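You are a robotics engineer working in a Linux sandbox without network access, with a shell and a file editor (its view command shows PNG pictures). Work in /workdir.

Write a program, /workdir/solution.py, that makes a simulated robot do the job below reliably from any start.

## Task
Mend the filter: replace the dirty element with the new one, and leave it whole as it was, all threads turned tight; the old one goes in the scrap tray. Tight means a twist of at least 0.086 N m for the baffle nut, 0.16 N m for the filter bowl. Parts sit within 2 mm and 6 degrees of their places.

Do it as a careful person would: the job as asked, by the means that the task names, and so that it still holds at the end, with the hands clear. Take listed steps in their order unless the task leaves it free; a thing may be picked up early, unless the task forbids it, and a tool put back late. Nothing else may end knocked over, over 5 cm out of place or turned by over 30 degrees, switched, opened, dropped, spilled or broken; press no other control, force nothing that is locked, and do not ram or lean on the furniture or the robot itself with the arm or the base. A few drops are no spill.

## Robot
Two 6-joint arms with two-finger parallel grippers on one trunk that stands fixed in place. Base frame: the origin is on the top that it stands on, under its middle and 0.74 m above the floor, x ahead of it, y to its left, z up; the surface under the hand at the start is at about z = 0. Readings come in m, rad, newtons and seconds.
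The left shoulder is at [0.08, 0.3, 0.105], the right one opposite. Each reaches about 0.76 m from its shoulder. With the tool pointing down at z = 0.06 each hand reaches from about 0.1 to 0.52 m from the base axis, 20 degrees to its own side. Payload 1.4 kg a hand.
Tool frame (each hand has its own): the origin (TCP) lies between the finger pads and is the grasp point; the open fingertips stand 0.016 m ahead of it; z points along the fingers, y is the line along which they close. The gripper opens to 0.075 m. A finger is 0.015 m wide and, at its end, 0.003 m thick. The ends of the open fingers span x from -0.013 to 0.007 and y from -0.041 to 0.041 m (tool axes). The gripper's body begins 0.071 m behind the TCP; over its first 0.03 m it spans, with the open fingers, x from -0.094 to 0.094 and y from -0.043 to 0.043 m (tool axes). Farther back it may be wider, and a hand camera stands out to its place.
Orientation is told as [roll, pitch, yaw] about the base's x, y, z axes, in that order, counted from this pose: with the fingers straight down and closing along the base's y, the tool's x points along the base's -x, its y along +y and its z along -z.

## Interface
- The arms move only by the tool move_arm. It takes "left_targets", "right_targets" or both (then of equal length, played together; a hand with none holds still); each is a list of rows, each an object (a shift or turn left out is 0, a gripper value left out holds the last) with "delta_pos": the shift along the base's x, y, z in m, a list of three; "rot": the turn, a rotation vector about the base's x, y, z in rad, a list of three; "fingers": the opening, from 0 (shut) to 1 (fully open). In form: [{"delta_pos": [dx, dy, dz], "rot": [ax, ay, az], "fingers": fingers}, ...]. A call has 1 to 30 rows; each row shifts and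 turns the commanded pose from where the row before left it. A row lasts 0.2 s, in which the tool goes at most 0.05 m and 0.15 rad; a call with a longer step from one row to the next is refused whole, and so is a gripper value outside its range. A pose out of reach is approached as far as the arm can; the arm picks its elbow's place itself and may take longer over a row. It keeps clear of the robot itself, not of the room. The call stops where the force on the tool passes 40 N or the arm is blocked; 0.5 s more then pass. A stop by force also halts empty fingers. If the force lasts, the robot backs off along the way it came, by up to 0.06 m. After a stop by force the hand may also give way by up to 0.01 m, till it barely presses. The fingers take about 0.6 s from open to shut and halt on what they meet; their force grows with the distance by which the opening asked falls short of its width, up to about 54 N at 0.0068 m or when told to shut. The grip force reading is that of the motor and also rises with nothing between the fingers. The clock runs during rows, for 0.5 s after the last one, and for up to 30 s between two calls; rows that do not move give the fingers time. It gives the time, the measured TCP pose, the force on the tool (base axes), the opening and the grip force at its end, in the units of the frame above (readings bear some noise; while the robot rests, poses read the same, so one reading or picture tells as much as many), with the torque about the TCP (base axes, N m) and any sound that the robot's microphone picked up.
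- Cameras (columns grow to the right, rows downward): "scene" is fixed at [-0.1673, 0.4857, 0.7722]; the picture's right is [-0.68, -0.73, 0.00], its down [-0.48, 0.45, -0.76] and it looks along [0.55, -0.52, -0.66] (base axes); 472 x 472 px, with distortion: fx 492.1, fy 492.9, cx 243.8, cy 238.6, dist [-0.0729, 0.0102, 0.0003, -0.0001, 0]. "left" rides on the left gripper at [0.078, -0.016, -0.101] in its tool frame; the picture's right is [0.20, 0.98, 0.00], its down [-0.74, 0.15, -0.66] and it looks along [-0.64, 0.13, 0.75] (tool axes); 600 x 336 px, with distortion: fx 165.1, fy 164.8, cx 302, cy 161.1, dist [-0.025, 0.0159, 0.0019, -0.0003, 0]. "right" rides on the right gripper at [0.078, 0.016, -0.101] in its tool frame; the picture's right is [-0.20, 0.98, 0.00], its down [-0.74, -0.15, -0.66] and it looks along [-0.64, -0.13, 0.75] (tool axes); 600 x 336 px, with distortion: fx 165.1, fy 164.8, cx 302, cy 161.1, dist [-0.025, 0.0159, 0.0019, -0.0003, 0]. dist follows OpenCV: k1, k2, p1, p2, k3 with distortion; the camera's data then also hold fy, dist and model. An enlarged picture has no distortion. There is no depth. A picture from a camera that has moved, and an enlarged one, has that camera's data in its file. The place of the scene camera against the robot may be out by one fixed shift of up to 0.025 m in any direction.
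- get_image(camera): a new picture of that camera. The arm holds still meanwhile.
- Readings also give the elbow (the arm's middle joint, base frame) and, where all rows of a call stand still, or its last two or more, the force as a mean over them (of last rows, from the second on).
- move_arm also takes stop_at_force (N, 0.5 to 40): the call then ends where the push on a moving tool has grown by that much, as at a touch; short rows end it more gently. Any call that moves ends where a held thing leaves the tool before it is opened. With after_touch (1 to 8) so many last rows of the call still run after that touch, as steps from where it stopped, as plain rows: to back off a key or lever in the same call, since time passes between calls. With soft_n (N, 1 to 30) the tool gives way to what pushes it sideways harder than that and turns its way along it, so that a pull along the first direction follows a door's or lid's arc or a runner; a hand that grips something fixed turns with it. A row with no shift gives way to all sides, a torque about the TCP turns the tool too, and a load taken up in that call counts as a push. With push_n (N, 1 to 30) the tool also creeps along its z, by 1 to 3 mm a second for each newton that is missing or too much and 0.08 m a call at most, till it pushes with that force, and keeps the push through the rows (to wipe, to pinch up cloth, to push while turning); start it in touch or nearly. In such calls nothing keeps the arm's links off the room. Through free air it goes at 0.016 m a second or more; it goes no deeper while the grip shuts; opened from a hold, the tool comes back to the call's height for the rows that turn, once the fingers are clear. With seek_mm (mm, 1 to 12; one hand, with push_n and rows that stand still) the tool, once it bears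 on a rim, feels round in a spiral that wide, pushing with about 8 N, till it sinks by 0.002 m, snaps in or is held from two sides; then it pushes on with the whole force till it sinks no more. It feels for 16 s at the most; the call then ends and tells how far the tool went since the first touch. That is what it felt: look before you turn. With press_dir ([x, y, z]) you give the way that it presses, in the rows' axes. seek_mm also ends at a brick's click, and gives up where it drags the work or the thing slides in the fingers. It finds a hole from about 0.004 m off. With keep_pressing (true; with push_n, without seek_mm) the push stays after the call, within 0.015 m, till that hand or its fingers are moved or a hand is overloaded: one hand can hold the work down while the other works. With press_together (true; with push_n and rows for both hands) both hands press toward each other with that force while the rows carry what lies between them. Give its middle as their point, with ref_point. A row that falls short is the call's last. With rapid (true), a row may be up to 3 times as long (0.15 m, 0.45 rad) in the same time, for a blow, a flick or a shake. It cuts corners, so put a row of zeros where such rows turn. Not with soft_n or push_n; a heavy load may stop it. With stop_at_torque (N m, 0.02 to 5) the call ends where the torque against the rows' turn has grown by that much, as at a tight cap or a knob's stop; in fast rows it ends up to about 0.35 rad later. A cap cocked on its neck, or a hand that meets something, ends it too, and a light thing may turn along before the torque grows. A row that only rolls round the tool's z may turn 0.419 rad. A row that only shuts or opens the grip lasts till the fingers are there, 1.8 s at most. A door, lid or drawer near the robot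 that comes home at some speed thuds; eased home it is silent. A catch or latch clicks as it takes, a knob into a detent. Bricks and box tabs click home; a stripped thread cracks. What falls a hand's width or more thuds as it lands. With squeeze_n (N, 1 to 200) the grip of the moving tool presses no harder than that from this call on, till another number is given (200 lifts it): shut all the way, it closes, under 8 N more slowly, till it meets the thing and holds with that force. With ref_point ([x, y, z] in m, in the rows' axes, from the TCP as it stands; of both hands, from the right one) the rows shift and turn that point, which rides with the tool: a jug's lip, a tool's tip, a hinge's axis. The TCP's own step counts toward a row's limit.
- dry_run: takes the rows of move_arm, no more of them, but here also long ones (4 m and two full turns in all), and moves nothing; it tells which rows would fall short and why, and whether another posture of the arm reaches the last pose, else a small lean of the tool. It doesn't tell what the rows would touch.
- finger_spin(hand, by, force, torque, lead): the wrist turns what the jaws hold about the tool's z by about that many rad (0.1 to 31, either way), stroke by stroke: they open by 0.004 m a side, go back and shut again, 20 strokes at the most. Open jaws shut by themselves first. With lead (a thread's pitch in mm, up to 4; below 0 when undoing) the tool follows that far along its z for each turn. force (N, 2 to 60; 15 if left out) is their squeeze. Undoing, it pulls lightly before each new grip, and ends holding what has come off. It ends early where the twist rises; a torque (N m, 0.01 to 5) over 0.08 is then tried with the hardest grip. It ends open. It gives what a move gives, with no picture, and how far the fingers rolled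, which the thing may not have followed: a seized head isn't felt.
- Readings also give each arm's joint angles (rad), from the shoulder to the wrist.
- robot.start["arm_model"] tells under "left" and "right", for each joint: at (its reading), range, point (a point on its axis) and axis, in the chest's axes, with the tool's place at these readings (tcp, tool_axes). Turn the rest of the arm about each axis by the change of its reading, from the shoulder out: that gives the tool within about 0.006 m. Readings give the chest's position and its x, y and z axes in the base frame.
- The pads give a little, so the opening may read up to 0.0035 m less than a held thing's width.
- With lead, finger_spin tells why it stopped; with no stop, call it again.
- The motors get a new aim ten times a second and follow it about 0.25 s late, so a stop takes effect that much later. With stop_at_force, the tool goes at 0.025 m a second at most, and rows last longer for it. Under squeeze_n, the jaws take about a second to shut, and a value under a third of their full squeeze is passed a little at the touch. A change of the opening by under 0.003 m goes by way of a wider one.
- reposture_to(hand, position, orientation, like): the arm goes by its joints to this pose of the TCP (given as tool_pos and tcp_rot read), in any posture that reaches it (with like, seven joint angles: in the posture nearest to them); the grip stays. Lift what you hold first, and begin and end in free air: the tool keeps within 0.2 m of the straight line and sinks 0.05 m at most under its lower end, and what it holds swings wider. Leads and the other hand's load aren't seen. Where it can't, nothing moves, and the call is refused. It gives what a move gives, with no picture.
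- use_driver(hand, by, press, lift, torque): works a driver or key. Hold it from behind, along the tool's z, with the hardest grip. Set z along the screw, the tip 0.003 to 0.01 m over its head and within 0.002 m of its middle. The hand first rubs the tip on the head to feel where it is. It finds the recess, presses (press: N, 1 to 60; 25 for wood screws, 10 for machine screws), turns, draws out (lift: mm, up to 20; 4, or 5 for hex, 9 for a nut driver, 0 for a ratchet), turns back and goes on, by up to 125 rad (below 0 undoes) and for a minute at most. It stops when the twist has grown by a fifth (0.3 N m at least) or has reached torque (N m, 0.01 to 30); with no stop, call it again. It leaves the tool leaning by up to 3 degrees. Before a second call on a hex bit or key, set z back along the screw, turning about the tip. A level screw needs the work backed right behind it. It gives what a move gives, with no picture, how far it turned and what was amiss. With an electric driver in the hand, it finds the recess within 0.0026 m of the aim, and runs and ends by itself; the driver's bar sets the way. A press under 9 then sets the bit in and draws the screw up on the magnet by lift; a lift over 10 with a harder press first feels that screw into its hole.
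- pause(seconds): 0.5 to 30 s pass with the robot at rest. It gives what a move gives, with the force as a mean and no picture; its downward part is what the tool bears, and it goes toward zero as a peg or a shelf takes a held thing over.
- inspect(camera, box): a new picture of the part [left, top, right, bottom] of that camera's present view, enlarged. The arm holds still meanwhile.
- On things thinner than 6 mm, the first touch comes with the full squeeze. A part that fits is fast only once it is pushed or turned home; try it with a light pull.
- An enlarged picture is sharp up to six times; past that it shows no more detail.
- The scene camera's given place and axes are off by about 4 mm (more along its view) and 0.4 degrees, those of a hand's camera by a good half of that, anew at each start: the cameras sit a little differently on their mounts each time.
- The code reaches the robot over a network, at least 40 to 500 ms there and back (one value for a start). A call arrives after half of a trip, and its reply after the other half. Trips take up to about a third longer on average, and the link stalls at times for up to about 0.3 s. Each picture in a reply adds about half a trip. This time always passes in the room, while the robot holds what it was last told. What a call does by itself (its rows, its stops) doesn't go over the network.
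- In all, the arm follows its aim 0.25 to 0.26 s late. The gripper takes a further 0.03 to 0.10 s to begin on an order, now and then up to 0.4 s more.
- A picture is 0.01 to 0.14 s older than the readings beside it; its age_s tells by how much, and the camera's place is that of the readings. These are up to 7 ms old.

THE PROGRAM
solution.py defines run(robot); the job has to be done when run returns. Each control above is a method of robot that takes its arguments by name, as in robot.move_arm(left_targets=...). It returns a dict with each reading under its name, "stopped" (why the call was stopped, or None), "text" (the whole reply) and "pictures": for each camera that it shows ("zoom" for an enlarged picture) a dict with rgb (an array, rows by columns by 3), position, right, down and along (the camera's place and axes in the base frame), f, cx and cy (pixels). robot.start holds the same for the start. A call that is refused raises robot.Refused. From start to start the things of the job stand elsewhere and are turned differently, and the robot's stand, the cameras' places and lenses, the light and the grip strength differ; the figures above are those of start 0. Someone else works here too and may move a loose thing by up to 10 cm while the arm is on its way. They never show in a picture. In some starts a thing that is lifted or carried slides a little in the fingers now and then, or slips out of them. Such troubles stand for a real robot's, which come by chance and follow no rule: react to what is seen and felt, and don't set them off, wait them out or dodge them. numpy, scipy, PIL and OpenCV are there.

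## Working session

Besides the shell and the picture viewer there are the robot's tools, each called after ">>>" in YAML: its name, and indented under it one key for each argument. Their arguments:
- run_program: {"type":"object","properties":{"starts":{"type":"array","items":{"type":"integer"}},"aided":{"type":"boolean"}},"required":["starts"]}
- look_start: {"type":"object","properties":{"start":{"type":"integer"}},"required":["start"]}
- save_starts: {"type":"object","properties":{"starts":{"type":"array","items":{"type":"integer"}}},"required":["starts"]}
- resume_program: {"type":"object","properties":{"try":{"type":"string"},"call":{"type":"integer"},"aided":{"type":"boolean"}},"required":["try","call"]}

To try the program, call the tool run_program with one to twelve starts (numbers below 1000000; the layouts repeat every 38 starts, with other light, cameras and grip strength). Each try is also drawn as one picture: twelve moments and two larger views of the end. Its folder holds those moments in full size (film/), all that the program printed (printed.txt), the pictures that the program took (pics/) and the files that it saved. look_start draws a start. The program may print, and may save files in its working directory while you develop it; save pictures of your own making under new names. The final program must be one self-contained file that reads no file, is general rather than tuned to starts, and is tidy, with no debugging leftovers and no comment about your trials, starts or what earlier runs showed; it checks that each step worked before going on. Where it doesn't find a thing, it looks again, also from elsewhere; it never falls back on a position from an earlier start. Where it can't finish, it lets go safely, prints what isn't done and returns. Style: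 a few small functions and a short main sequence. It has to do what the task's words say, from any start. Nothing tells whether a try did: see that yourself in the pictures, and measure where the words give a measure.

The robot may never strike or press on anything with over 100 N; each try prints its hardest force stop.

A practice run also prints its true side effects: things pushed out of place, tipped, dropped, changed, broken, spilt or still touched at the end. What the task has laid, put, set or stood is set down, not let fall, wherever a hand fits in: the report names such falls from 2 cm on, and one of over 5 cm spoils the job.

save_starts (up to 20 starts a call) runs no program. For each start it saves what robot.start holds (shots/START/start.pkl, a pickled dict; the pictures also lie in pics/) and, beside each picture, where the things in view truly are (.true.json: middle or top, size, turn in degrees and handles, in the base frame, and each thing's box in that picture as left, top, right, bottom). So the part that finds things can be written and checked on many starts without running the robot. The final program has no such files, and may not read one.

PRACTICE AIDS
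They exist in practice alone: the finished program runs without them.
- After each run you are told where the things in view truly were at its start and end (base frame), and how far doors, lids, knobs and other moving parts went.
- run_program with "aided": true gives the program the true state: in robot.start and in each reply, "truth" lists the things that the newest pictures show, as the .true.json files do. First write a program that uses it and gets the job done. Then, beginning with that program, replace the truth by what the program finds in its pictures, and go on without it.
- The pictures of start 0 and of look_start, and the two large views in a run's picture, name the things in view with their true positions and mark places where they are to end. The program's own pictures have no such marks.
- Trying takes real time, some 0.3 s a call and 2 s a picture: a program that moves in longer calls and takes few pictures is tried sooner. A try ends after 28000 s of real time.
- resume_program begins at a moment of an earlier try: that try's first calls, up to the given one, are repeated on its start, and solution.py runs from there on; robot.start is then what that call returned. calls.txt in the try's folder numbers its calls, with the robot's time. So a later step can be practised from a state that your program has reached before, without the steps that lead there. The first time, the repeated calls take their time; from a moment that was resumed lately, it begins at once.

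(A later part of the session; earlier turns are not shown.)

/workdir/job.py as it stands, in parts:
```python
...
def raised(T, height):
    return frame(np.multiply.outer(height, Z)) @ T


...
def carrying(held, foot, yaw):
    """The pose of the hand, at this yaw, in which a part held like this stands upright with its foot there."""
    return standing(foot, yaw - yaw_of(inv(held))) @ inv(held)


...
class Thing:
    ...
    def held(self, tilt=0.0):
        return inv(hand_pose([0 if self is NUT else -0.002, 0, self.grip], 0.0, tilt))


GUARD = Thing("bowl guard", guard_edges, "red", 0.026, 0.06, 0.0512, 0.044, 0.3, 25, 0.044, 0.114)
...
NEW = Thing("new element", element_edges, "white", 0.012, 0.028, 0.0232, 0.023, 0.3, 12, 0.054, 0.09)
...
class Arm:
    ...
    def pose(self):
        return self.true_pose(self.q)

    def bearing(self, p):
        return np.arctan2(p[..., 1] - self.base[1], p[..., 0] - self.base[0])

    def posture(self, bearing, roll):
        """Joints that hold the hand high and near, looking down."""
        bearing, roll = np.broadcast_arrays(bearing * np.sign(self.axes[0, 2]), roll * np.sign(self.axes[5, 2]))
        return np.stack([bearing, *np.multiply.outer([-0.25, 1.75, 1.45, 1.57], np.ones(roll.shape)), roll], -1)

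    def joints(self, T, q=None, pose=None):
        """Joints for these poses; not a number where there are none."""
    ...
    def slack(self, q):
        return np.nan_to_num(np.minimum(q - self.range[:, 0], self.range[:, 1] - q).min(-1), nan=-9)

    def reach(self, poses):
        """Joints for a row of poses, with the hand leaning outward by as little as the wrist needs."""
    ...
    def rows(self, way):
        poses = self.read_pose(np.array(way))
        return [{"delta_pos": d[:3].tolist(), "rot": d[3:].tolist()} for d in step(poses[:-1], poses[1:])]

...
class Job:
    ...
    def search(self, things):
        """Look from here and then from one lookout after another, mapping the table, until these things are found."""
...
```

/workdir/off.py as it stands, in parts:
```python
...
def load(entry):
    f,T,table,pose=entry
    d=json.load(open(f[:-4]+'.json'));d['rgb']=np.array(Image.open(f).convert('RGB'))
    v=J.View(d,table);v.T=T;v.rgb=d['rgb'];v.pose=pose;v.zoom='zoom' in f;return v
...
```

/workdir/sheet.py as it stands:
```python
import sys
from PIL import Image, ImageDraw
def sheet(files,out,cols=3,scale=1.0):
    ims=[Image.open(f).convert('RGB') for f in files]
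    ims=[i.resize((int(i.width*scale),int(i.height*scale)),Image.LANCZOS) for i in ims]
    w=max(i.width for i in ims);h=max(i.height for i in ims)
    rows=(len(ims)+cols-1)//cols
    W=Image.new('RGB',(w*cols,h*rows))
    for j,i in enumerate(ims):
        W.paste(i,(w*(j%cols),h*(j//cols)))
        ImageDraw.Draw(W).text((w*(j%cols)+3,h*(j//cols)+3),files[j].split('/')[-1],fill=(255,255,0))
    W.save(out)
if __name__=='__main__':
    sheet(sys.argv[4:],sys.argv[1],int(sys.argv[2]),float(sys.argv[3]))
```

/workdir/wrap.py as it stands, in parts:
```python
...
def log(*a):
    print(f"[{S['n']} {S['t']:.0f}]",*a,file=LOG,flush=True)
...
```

```bash
cd /workdir && echo 29; grep -A32 "STEP 8" runs/021_start29/log.txt | cut -c1-210; echo 11; grep -B6 -A3 -m1 "SETBACK" runs/021_start11/log.txt | cut -c1-210; echo 14; grep -B3 -A8 -m1 "STEP 1" runs/021_start14/log.txt | cut -c1-210; echo 12;  grep -A8 -m1 "STEP 5" runs/021_start12/log.txt | cut -c1-210; echo 4;  grep -A28 -m1 "STEP 5" runs/021_start4/log.txt | cut -c1-210
```

```text
29
[378 601] === STEP 8 put on the bowl guard
[380 605] travel  tcp [257.4, -479.3, 98.9] roll -0.59 lean 18 gap 0.0751 F [1.9, -0.7, 3.2] Mz -0.02 
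[381 605]   fit recognise 0.83 d [1.0, -1.0, -0.7] [-0.7, 0.1, 0.0]
[381 605] recognise bowl guard True  est [261.5, -480.6, 31.6] true ([0.271, -0.483, 0.03], -171.0, 0, 381)
[385 611] grip bowl guard  tcp [261.7, -477.0, 45.7] roll -0.57 lean 17 gap 0.0513 F [-3.0, 2.0, -0.8] Mz -0.01 foot-axis [54.2, -155.6, 1.7] 
[385 611] pick_up bowl guard  tcp [261.7, -477.0, 45.7] roll -0.57 lean 17 gap 0.0513 F [-3.0, 2.0, -0.8] Mz -0.01 foot-axis [54.2, -155.6, 1.7] 
[387 615] travel  tcp [209.1, -325.0, 184.1] roll 0.90 lean 18 gap 0.0513 F [1.3, -0.9, 3.5] Mz -0.09 foot-axis [2.1, -1.1, 140.1] 
[388 615]   fit see_load 0.17 d [-2.4, -2.8, -4.9] [1.8, -1.8, 0.0]
[388 615] see_load   est [210.7, -323.6, 170.1] true ([0.218, -0.328, 0.157], -87.0, 0, 388) held [11.1, 0.0, 42.6] [-16.9, 0.0]
[389 615]   fit calibrate 0.56 d [1.3, 0.9, 0.3] [-0.0, 0.1, -0.1]
[391 618] enters bowl guard True tcp [207.8, -323.5, 148.7] roll 0.90 lean 17 gap 0.0513 F [1.0, -2.2, 2.1] Mz 0.07 foot-axis [0.1, 0.4, 104.7] 
[392 622]   HEARD : snap
[392 622] SETBACK in press_home the bowl guard does not go down to its seat tcp [206.7, -323.6, 98.4] roll 0.90 lean 17 gap 0.0513 F [-1.1, -1.7, 18.1] Mz 0.13 foot-axis [-0.2, -0.2, 54.5]
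[393 623]   HEARD : pop
[395 628] travel  tcp [256.3, -479.3, 89.2] roll -0.59 lean 18 gap 0.051 F [1.4, -0.1, 1.9] Mz 0.03 foot-axis [48.8, -158.6, 45.2] 
[396 628]   fit see_load 0.35 d [-0.6, 0.1, -0.6] [0.3, -0.1, 0.0]
[396 628] see_load   est [257.8, -480.7, 75.2] true ([0.267, -0.483, 0.058], -171.0, 1, 396) held [11.1, 0.0, 42.6] [-16.9, 0.0]
[398 631] SETBACK in set_down something lies under the bowl guard tcp [258.3, -477.4, 59.1] roll -0.58 lean 18 gap 0.0513 F [-4.9, 3.8, 23.2] Mz 0.07 foot-axis [51.3, -156.7, 15.1]
[401 633] travel  tcp [259.0, -479.3, 89.3] roll -0.58 lean 17 gap 0.051 F [-0.8, 2.9, -1.0] Mz -0.04 foot-axis [51.7, -158.3, 45.3] 
[402 633]   fit see_load 0.36 d [-1.7, 0.7, 0.1] [-1.0, 1.0, 0.0]
[402 633] see_load   est [260.6, -480.7, 75.3] true ([0.269, -0.483, 0.058], -170.0, 1, 402) held [11.1, 0.0, 42.6] [-16.9, 0.0]
[404 636] SETBACK in set_down something lies under the bowl guard tcp [257.6, -477.4, 58.9] roll -0.58 lean 18 gap 0.051 F [-4.6, 1.9, 23.5] Mz 0.04 foot-axis [50.6, -156.8, 14.9]
[407 638] travel  tcp [259.5, -480.3, 89.0] roll -0.58 lean 18 gap 0.051 F [0.4, 0.8, 1.4] Mz -0.03 foot-axis [52.2, -159.4, 45.0] 
[408 638]   fit see_load 0.38 d [-1.7, 0.7, -0.0] [-1.0, 1.0, 0.0]
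[408 638] see_load   est [261.1, -481.7, 75.0] true ([0.269, -0.484, 0.059], -171.0, 1, 408) held [11.1, 0.0, 42.6] [-16.9, 0.0]
[410 642] SETBACK in set_down something lies under the bowl guard tcp [257.2, -478.7, 58.7] roll -0.59 lean 18 gap 0.0513 F [-2.8, 2.9, 22.9] Mz 0.03 foot-axis [50.2, -158.0, 14.7]
[413 644] travel  tcp [258.5, -479.1, 88.3] roll -0.58 lean 17 gap 0.051 F [-2.9, 1.5, -0.5] Mz 0.03 foot-axis [50.9, -158.1, 44.3] 
[414 644]   fit see_load 0.37 d [-1.8, 0.9, 0.1] [-1.1, 1.1, 0.0]
[414 644] see_load   est [260.0, -480.4, 74.3] true ([0.267, -0.483, 0.058], -171.0, 1, 414) held [11.1, 0.0, 42.6] [-16.9, 0.0]
[416 647] SETBACK in set_down something lies under the bowl guard tcp [256.8, -478.2, 58.4] roll -0.58 lean 18 gap 0.0513 F [-2.7, 3.0, 20.7] Mz -0.03 foot-axis [49.9, -157.6, 14.4]
[416 647] Traceback (most recent call last):
  File "/workdir/wrap.py", line 109, in go
    act();draw_map(j,'map.png')
11
[153 259] stroke True tcp [244.8, -371.9, 112.3] roll 1.90 lean 1 gap 0.0189 F [3.5, -0.2, 1.6] Mz -0.01 foot-axis [-2.3, 2.8, 88.6] 
[154 260] comes_off True tcp [245.0, -371.2, 119.4] roll 1.90 lean 1 gap 0.0189 F [-1.5, 0.2, -1.9] Mz 0.02 foot-axis [-2.2, 3.7, 95.8] 
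[155 261] take_off baffle nut  tcp [247.6, -375.0, 119.8] roll 1.90 lean 1 gap 0.0189 F [1.9, 0.1, 2.5] Mz 0.02 foot-axis [0.6, -0.6, 96.2] 
[157 267] travel  tcp [177.2, -600.7, 65.8] roll -0.81 lean 1 gap 0.0189 F [-0.5, -0.4, 2.9] Mz 0.04 foot-axis [-67.9, -225.0, 42.1] 
[158 267]   fit see_load 0.49 d [-0.8, 0.3, 1.7] [0.1, -0.9, 0.0]
[158 267] see_load   est [177.1, -599.4, 52.8] true ([0.196, -0.599, 0.043], 127.0, 2, 158) held [1.1, 0.7, 22.0] [1.1, -0.9]
[160 270] SETBACK in set_down something lies under the baffle nut tcp [178.4, -600.5, 31.3] roll -0.81 lean 2 gap 0.0189 F [1.0, -4.5, 11.7] Mz -0.05 foot-axis [-67.7, -224.0, 9.4]
[163 272] travel  tcp [180.8, -602.6, 70.2] roll -0.81 lean 1 gap 0.0189 F [-0.1, 0.0, 0.1] Mz -0.03 foot-axis [-65.1, -226.3, 48.2] 
[164 272]   fit see_load 0.78 d [-0.2, -0.6, -0.5] [0.0, -0.7, 0.0]
[164 272] see_load   est [180.5, -601.6, 56.8] true ([0.199, -0.6, 0.047], 127.0, 1, 164) held [0.6, 0.3, 22.4] [1.8, -1.0]
14
[73 78] recognise scrap tray True  est [182.6, -54.6, 6.4] true ([0.196, -0.049, 0.015], 172.0, 0, 73)
[73 78] search   
[73 78] side left axis [264.6, 71.6, 0.0] true ([0.268, 0.075, 0.074], -90.0, 0, 73)
[73 78] === STEP 1 take off the bowl guard
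[74 78]   SHORT dry_run ast pose)
[75 78]   SHORT dry_run ast pose)
[76 78]   SHORT dry_run ast pose)
[77 78]   SHORT dry_run ast pose)
[78 78]   SHORT dry_run ast pose)
[79 78]   SHORT dry_run ast pose)
[80 78]   SHORT dry_run ast pose)
[81 78]   SHORT dry_run ast pose)
12
[181 288] === STEP 5 put on the new element
[182 288]   SHORT dry_run se axes)
[183 288]   SHORT dry_run se axes)
[184 288]   SHORT dry_run se axes)
[185 288]   SHORT dry_run se axes)
[185 288] SETBACK in pick_up a place is out of reach tcp [119.9, -488.5, 69.3] roll -0.39 lean 16 gap 0.0492 F [0.2, -0.3, -2.5] Mz -0.03
[187 291] recover new element  tcp [119.0, -486.0, 119.2] roll -0.40 lean 16 gap 0.0492 F [0.9, 1.0, -3.3] Mz -0.05 
[188 291]   SHORT dry_run se axes)
[189 291]   SHORT dry_run se axes)
4
[185 277] === STEP 5 put on the new element
[187 280] travel  tcp [305.7, 82.3, 64.7] roll 0.47 lean 18 gap 0.0496 F [2.2, 2.8, 1.6] Mz -0.02 
[188 280]   fit recognise 0.75 d [-2.5, 1.6, 5.6] [0.2, 0.1, 0.0]
[188 280] recognise new element True  est [306.9, 84.5, 17.7] true ([0.308, 0.078, 0.014], -46.0, 0, 188)
[191 285] grip new element  tcp [304.1, 82.8, 23.1] roll 0.46 lean 17 gap 0.0232 F [0.4, -0.9, 1.5] Mz 0.02 foot-axis [-67.3, 202.8, 0.1] 
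[191 285] pick_up new element  tcp [304.1, 82.8, 23.1] roll 0.46 lean 17 gap 0.0232 F [0.4, -0.9, 1.5] Mz 0.02 foot-axis [-67.3, 202.8, 0.1] 
[193 287]   STOP stopped in row 10 (right hand): the held thing left the tool; the commanded pose is now the measured one
[193 287]   HEARD : thud
[193 287] SETBACK in travel stopped in row 10 (right hand): the held thing left the tool; the commanded pose is now the measured one tcp [361.1, -34.7, 137.6] roll 0.19 lean 17 gap 0.0037 F [-6.6, -7.1, -4.6] M
[195 290] recover new element  tcp [363.0, -33.1, 185.0] roll 0.18 lean 17 gap 0.0496 F [-5.7, -4.8, -5.0] Mz 0.04 
[197 290]   fit recognise 0.32 d [8.5, -17.6, -3.4] [0.0, -0.1, -0.0]
[197 290] recognise new element False  est None true ([0.325, 0.099, 0.014], -37.0, 0, 197)
[198 290]   fit recognise 0.62 d [-2.6, -7.2, -0.2] [0.1, 0.1, 0.0]
[198 290] recognise new element True  est [326.2, 109.5, 13.8] true ([0.325, 0.099, 0.014], -37.0, 0, 198)
[198 290] search   
[200 292] travel  tcp [322.1, 107.3, 54.4] roll 0.47 lean 16 gap 0.0496 F [-3.4, -7.0, -3.1] Mz 0.04 
[201 292]   fit recognise 0.69 d [-2.6, -3.0, 4.1] [0.3, 0.2, -0.0]
[201 292] recognise new element True  est [323.6, 106.5, 17.9] true ([0.325, 0.099, 0.014], -37.0, 0, 201)
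[204 297] grip new element  tcp [322.5, 104.6, 27.6] roll 0.46 lean 18 gap 0.0232 F [0.8, 2.0, 0.2] Mz 0.01 foot-axis [-48.7, 224.7, 4.6] 
[204 297] pick_up new element  tcp [322.5, 104.6, 27.6] roll 0.46 lean 18 gap 0.0232 F [0.8, 2.0, 0.2] Mz 0.01 foot-axis [-48.7, 224.7, 4.6] 
[206 300] travel  tcp [371.4, -119.5, 125.4] roll -0.00 lean 17 gap 0.0232 F [5.3, 3.4, 2.6] Mz -0.05 foot-axis [0.8, -0.1, 102.4] 
[207 300]   fit see_load 0.59 d [1.6, 0.6, -1.9] [-1.3, 1.1, -0.0]
[207 300] see_load   est [375.1, -117.7, 114.5] true ([0.369, -0.124, 0.115], -64.0, 0, 207) held [3.9, -0.2, 24.8] [-18.5, -0.3]
[208 300]   fit calibrate 0.69 d [0.8, 0.4, 0.2] [-0.1, 0.1, -0.1]
[211 304] enters new element True tcp [367.9, -119.6, 107.1] roll 0.00 lean 19 gap 0.0232 F [0.2, -0.8, 1.2] Mz -0.03 foot-axis [-0.4, 0.7, 82.4] 
[212 306] press_home new element  tcp [368.3, -119.8, 77.9] roll 0.00 lean 19 gap 0.0232 F [0.8, 0.3, 4.8] Mz -0.07 foot-axis [-0.1, 0.6, 53.2] 
[215 308]   fit calibrate 0.63 d [-1.2, 0.3, -0.0] [-0.1, 0.0, 0.0]
[216 308]   fit check_seat 0.55 d [-0.3, -0.0, 0.3] [-0.0, 0.1, -0.0]
[216 308] check_seat new element   est None true ([0.368, -0.125, 0.068], -64.0, 0, 216)
```

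```bash
cd /workdir && cat > ev.py <<'EOF'
import sys,re,glob,numpy as np
for run in sorted(glob.glob(f'runs/{sys.argv[1]}_*')):
    o=[];L=open(run+'/log.txt').read().split('\n');step=-1
    for i,l in enumerate(L):
        if '=== STEP' in l: step=l.split()[4]
        m=re.search(r'fit (\w+) ([\d.]+) d (\[.*?\])',l)
        if m and step not in('0',-1):
            k,sc,d=m[1],float(m[2]),np.array(eval(m[3]))
            if sc<{'see_load':.5,'calibrate':.48,'recognise':.52,'check_seat':.45}.get(k,0) or abs(d).max()>(4 if k!='recognise' else 6): o.append(f"s{step}{l.split()[0]}]{k[:6]} {sc} {d.round().astype(int).tolist()}")
        if 'enters' in l and 'False' in l: o.append(f"s{step}{l.split()[0]}]NOENTER")
        if 'SETBACK' in l: o.append(f"s{step}{l.split()[0]}]SB "+l.split('SETBACK in')[1][:45])
        if 'HEARD' in l and 'pop' not in l and 'snap' not in l: o.append(f"s{step}{l.split()[0]}]"+l.split('HEARD')[1])
    print(run[5:],'|',' | '.join(o[:int(sys.argv[2]) if len(sys.argv)>2 else 12]))
EOF
python ev.py 021 9
cat > t9.py <<'EOF'
import os;os.chdir('/tmp')
import sys;sys.path.insert(0,'/workdir')
import wrap,pickle,numpy as np,job as J
j,_,_=pickle.load(open('/workdir/runs/021_start12/ck_5.pkl','rb'))
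a=j.arm;print(a.range.T,a.base,a.errors)
foot=j.place[J.NEW][:3,3];print(foot)
for t in(.3,0,-.2,-.5):
  for y in(-.9,-.6,0):
    T=J.carrying(J.NEW.held(t),foot,a.bearing(foot)+y)
    print(t,y,*[f"{a.slack(q):.2f}:{np.nan_to_num(np.minimum(q-a.range[:,0],a.range[:,1]-q)).argmin()}" for q in a.joints(J.raised(T,np.array([0,.02,.05,.1,.15])))],a.joints(T))
j,_,_=pickle.load(open('/workdir/runs/021_start14/ck_1.pkl','rb'));a=j.arm
print(a.aim,a.q,a.posture(a.bearing(j.axis),0.),a.pose[:3,3])
EOF
python t9.py; grep -n "dry_run" runs/021_start14/calls.txt | head -3
```

```text
021_start1 | s1[61]see_lo 0.29 [1, -2, -1] | s4[182]recogn 0.85 [-8, 5, 1]
021_start11 | s3[158]see_lo 0.49 [-1, 0, 2] | s3[160]SB  set_down something lies under the baffle nut | s3[166]SB  set_down something lies under the baffle nut | s3[172]SB  set_down something lies under the baffle nut | s3[178]SB  set_down something lies under the baffle nut | s3[184]SB  set_down something lies under the baffle nut
021_start12 | s2[62]calibr 0.46 [0, 0, 0] | s4[175]recogn 0.75 [16, 4, 1] | s5[185]SB  pick_up a place is out of reach tcp [119.9,  | s5[191]SB  pick_up a place is out of reach tcp [119.0,  | s5[197]SB  pick_up a place is out of reach tcp [119.8,  | s5[203]SB  pick_up a place is out of reach tcp [119.1,  | s5[209]SB  pick_up a place is out of reach tcp [117.7, 
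021_start13 | s2[78]calibr 0.44 [1, 0, 2] | s4[200]recogn 0.79 [-4, 6, 6]
021_start14 | s1[100]SB  take_off the hand has no room or does not re | s1[129]SB  take_off the hand has no room or does not re | s1[158]SB  take_off the hand has no room or does not re | s1[187]SB  take_off the hand has no room or does not re | s1[216]SB  take_off the hand has no room or does not re
021_start16 | s1[59]see_lo 0.3 [0, 1, -2]
021_start17 | s2[79]calibr 0.47 [1, 0, 0] | s2[108]see_lo 0.79 [1, 0, -4] | s3[180]see_lo 0.79 [0, 0, -4] | s4[194]recogn 0.5 [0, 2, 3] | s4[195]see_lo 0.61 [-2, 1, -7] | s7[294]see_lo 0.34 [-1, -3, -4]
021_start22 | s6[284]calibr 0.46 [1, 0, 0]
021_start29 | s1[46]see_lo 0.68 [-1, 2, -7] | s2[54]calibr 0.44 [0, 0, 0] | s7[334]recogn 0.02 [-18, 5, 0] | s8[388]see_lo 0.17 [-2, -3, -5] | s8[392]SB  press_home the bowl guard does not go down t | s8[396]see_lo 0.35 [-1, 0, -1] | s8[398]SB  set_down something lies under the bowl guard | s8[402]see_lo 0.36 [-2, 1, 0] | s8[404]SB  set_down something lies under the bowl guard
021_start3 | s5[180]recogn 0.03 [10, -9, 2] | s5[182]recogn 0.07 [1, -16, -3] | s5[183]recogn 0.18 [20, -1, 4] | s5[184]recogn 0.26 [8, 3, 6] | s5[187]recogn 0.58 [2, -7, -1]
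021_start4 | s4[179]recogn 0.62 [-1, -12, 3] | s5[193] : thud | s5[193]SB  travel stopped in row 10 (right hand): the h | s5[197]recogn 0.32 [8, -18, -3] | s5[198]recogn 0.62 [-3, -7, 0] | s6[227]calibr 0.47 [1, -2, 2] | s7[326]calibr 0.45 [0, 1, 1] | s8[365]see_lo 0.49 [2, 2, 0]
021_start5 | 
[[-2.583 -1.536  0.035 -1.536  0.035 -2.059]
 [ 3.019  2.059  3.054  1.536  3.107  2.059]] [ 0.06  -0.3    0.064] [ 0.002 -0.014  0.012 -0.017  0.025  0.025 -0.023 -0.    -0.046  0.    -0.    -0.002 -0.003  0.     0.     0.27  -0.376 -3.147]
[ 0.14  -0.25   0.001]
0.3 -0.9 0.36:2 0.34:3 0.23:3 0.07:3 -0.09:3 [ 0.635 -0.812  2.691  1.11   1.795  0.931]
0.3 -0.6 0.35:2 0.39:3 0.28:3 0.12:3 -0.04:3 [ 0.618 -0.854  2.705  1.069  1.73   0.613]
0.3 0 0.34:2 0.42:2 0.32:3 0.16:3 0.01:3 [ 0.565 -0.893  2.717  1.034  1.551 -0.018]
0 -0.9 0.44:2 0.37:3 0.24:3 0.04:3 -0.13:3 [ 0.296 -0.534  2.618  1.075  1.548  0.613]
0 -0.6 0.45:2 0.38:3 0.25:3 0.06:3 -0.12:3 [ 0.381 -0.501  2.604  1.057  1.548  0.398]
0 0 0.46:2 0.40:3 0.27:3 0.07:3 -0.11:3 [ 0.562 -0.476  2.592  1.043  1.548 -0.021]
-0.2 -0.9 0.45:3 0.35:3 0.21:3 -0.00:3 -0.19:3 [ 0.171 -0.31   2.555  1.09   1.45   0.48 ]
-0.2 -0.6 0.45:3 0.35:3 0.21:3 0.00:3 -0.19:3 [ 0.3   -0.264  2.525  1.087  1.481  0.31 ]
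-0.2 0 0.45:3 0.35:3 0.21:3 0.01:3 -0.19:3 [ 0.562 -0.228  2.5    1.086  1.547 -0.022]
-0.5 -0.9 0.38:3 0.29:3 0.15:3 -0.07:3 -0.28:3 [0.063 0.028 2.447 1.151 1.358 0.335]
-0.5 -0.6 0.37:3 0.27:3 0.13:3 -0.08:3 -0.28:3 [0.23  0.075 2.399 1.17  1.419 0.215]
-0.5 0 0.35:3 0.26:3 0.12:3 -0.09:3 -0.29:3 [ 0.561  0.113  2.36   1.186  1.547 -0.023]
[-0.689 -0.217  1.751  1.452  1.573 -1.377] [-0.684 -0.226  1.741  1.459  1.579 -1.37 ] [ 0.84 -0.25  1.75  1.45  1.57  0.  ] [0.21  0.476 0.194]
74:74 79.0 s dry_run
75:75 79.1 s dry_run
76:76 79.2 s dry_run
```

```bash
cd /workdir && cat > solution.py <<'EOF'
import sys; sys.path.insert(0,'/workdir')
import wrap,pickle,numpy as np,job as J
def run(robot):
    j,_,_=pickle.load(open('/workdir/runs/021_start14/ck_1.pkl','rb'));a=j.arm
    T=J.carrying(J.GUARD.held(.3),j.axis+.044*J.Z,a.bearing(j.axis))
    way=[a.aim,a.posture(a.bearing(T[:3,3]),0.0),*a.reach(J.raised(T,np.array([.1,.05,0])))]
    print(np.array(way).round(2))
    print(robot.dry_run(left_targets=a.rows(way))['text'])
    way=[a.aim,a.posture(a.aim[0],0.),a.posture(a.bearing(T[:3,3]),0.0),*a.reach(J.raised(T,np.array([.1,.05,0])))]
    print(robot.dry_run(left_targets=a.rows(way))['text'])
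    print(robot.start['text'][:1500])
EOF
```

```text
(no output)
```

>>> resume_program:
  try: "021_start14"
  call: 73

```text
start 14: the program ran to its end; ended at 79 s after 2 calls; force stops 0; side effects: none; picture: runs/022_start14/film.png
truly, at the start (base frame, m): new element middle [0.193, 0.085, 0.014], turned -23.0 degrees; baffle nut middle [0.268, 0.075, 0.091], turned -90.0 degrees; filter bowl middle [0.268, 0.075, 0.086], turned -90.0 degrees; bowl guard middle [0.268, 0.075, 0.074], turned -90.0 degrees; scrap tray top [0.196, -0.049, 0.004], turned -8.0 degrees; air filter leaflet middle [0.511, 0.159, 0.133], turned -88.0 degrees; green lens middle [0.228, 0.445, 0.029], turned 90.0 degrees; buzzer middle [0.318, 0.51, 0.014], turned 90.0 degrees; red lens middle [0.198, 0.53, 0.029], turned 90.0 degrees; scrap tray middle [0.196, -0.049, 0.015], turned 172.0 degrees; signal tower leaflet middle [0.537, 0.635, 0.133], turned -90.0 degrees
truly, at the end (base frame, m): new element middle [0.193, 0.085, 0.014], turned -23.0 degrees; baffle nut middle [0.268, 0.075, 0.091], turned -90.0 degrees; filter bowl middle [0.268, 0.075, 0.086], turned -90.0 degrees; bowl guard middle [0.268, 0.075, 0.074], turned -90.0 degrees; dirty element middle [0.268, 0.075, 0.068], turned -90.0 degrees; scrap tray top [0.196, -0.049, 0.004], turned -8.0 degrees; green lens middle [0.228, 0.445, 0.029], turned 90.0 degrees; red lens middle [0.198, 0.53, 0.029], turned 90.0 degrees; buzzer middle [0.318, 0.51, 0.014], turned 90.0 degrees; scrap tray middle [0.196, -0.049, 0.015], turned 172.0 degrees; signal tower leaflet middle [0.537, 0.635, 0.133], turned -90.0 degrees; air filter leaflet middle [0.511, 0.159, 0.133], turned -88.0 degrees
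[[-0.69 -0.22  1.75  1.45  1.57 -1.38]
 [ 0.84 -0.25  1.75  1.45  1.57  0.  ]
 [ 0.84  0.05  1.5   1.28  1.58 -0.05]
 [ 0.84  0.02  1.73  1.08  1.58 -0.05]
 [ 0.84  0.03  1.92  0.88  1.58 -0.05]]
left hand would fall short: row 1 (row 1: joint 4 at its end (1 is at the shoulder); short by 0.248 m and 0.209 rad; another posture of the arm reaches the last pose)
left hand would fall short: row 1 (row 1: joint 4 at its end (1 is at the shoulder); short by 0.209 m and 0.14 rad; another posture of the arm reaches the last pose)
3.78 times; it has an f, cx and cy of its own
```

```bash
cd /workdir && grep -h "^\[61 \|^\[59 " runs/021_start1/log.txt runs/021_start16/log.txt | grep see_load | cut -c1-170; grep -h "see_load  " runs/021_start17/log.txt runs/021_start29/log.txt | cut -c1-150 | head -17; python sheet.py /tmp/a.png 3 0.6 runs/021_start1/ov/061_see_load.jpg runs/021_start16/ov/059_see_load.jpg runs/021_start17/ov/294_see_load.jpg runs/021_start29/ov/388_see_load.jpg runs/021_start29/ov/046_see_load.jpg runs/021_start17/ov/195_see_load.jpg runs/021_start13/ov/078_calibrate.jpg runs/021_start22/ov/284_calibrate.jpg runs/021_start4/ov/227_calibrate.jpg
```

```text
[61 85]   fit see_load 0.29 d [0.6, -1.7, -1.1] [-0.4, -0.7, 0.0]
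[61 85] see_load   est [218.0, 79.7, 74.5] true ([0.227, 0.082, 0.074], -106.0, 0, 61) held [10.3, 2.2, 41.5] [-17.0, -0.6]
[59 72]   fit see_load 0.30 d [0.4, 0.8, -1.8] [-0.2, 0.5, 0.0]
[59 72] see_load   est [238.1, -98.5, 77.9] true ([0.247, -0.102, 0.076], -38.0, 1, 59) held [9.8, -2.1, 39.1] [-16.4, 0.3]
[71 87] see_load   est [158.7, 59.5, 74.3] true ([0.147, 0.06, 0.073], -111.0, 0, 71) held [11.5, -0.7, 41.1] [-17.6, 0.5]
[108 154] see_load   est [301.5, 200.3, 83.3] true ([0.289, 0.2, 0.085], -29.0, 0, 108) held [-3.3, -0.4, 38.3] [-0.4, 0.1]
[180 294] see_load   est [319.0, 302.4, 50.5] true ([0.305, 0.302, 0.052], -136.0, 1, 180) held [0.1, -0.3, 27.3] [2.1, -0.3]
[195 312] see_load   est [267.8, -66.9, 54.9] true ([0.259, -0.065, 0.052], -105.0, 2, 195) held [7.9, -0.6, 26.1] [-16.0, 0.6]
[209 330] see_load   est [281.7, 70.7, 112.2] true ([0.269, 0.072, 0.113], 89.0, 0, 209) held [3.6, 0.1, 23.9] [-18.2, 0.0]
[227 352] see_load   est [281.3, 73.8, 117.8] true ([0.27, 0.075, 0.118], -73.0, 1, 227) held [-0.4, -0.1, 19.8] [0.4, 0.0]
[294 503] see_load   est [281.9, 74.1, 153.4] true ([0.27, 0.076, 0.142], 56.0, 2, 294) held [-2.0, 0.0, 34.0] [0.0, 0.0]
[335 571] see_load   est [281.4, 74.0, 170.2] true ([0.267, 0.075, 0.171], -89.0, 1, 335) held [11.5, -0.4, 42.1] [-17.8, 0.1]
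[46 62] see_load   est [258.2, -479.2, 70.3] true ([0.268, -0.482, 0.068], -170.0, 1, 46) held [13.9, -0.0, 46.9] [-16.8, -0.2]
[80 123] see_load   est [260.1, -197.5, 87.0] true ([0.272, -0.2, 0.085], -16.0, 1, 80) held [-3.6, 0.3, 34.8] [1.1, -0.1]
[151 258] see_load   est [240.5, -98.3, 53.2] true ([0.253, -0.101, 0.051], -129.0, 1, 151) held [0.3, 0.4, 22.1] [-1.7, 0.1]
[166 276] see_load   est [285.3, -337.2, 63.1] true ([0.294, -0.339, 0.064], -55.0, 1, 166) held [4.6, -0.2, 22.3] [-18.2, -0.1]
[181 294] see_load   est [208.9, -322.5, 117.9] true ([0.216, -0.326, 0.119], 142.0, 1, 181) held [4.0, -0.3, 20.0] [-18.1, -0.0]
[198 314] see_load   est [209.5, -324.1, 110.9] true ([0.22, -0.327, 0.112], -75.0, 1, 198) held [0.2, 0.2, 22.7] [0.6, -0.0]
[348 548] see_load   est [209.8, -323.3, 153.4] true ([0.219, -0.325, 0.153], 50.0, 2, 348) held [-1.0, 0.4, 32.6] [0.8, -0.8]
[388 615] see_load   est [210.7, -323.6, 170.1] true ([0.218, -0.328, 0.157], -87.0, 0, 388) held [11.1, 0.0, 42.6] [-16.9, 0.0]
[396 628] see_load   est [257.8, -480.7, 75.2] true ([0.267, -0.483, 0.058], -171.0, 1, 396) held [11.1, 0.0, 42.6] [-16.9, 0.0]
```

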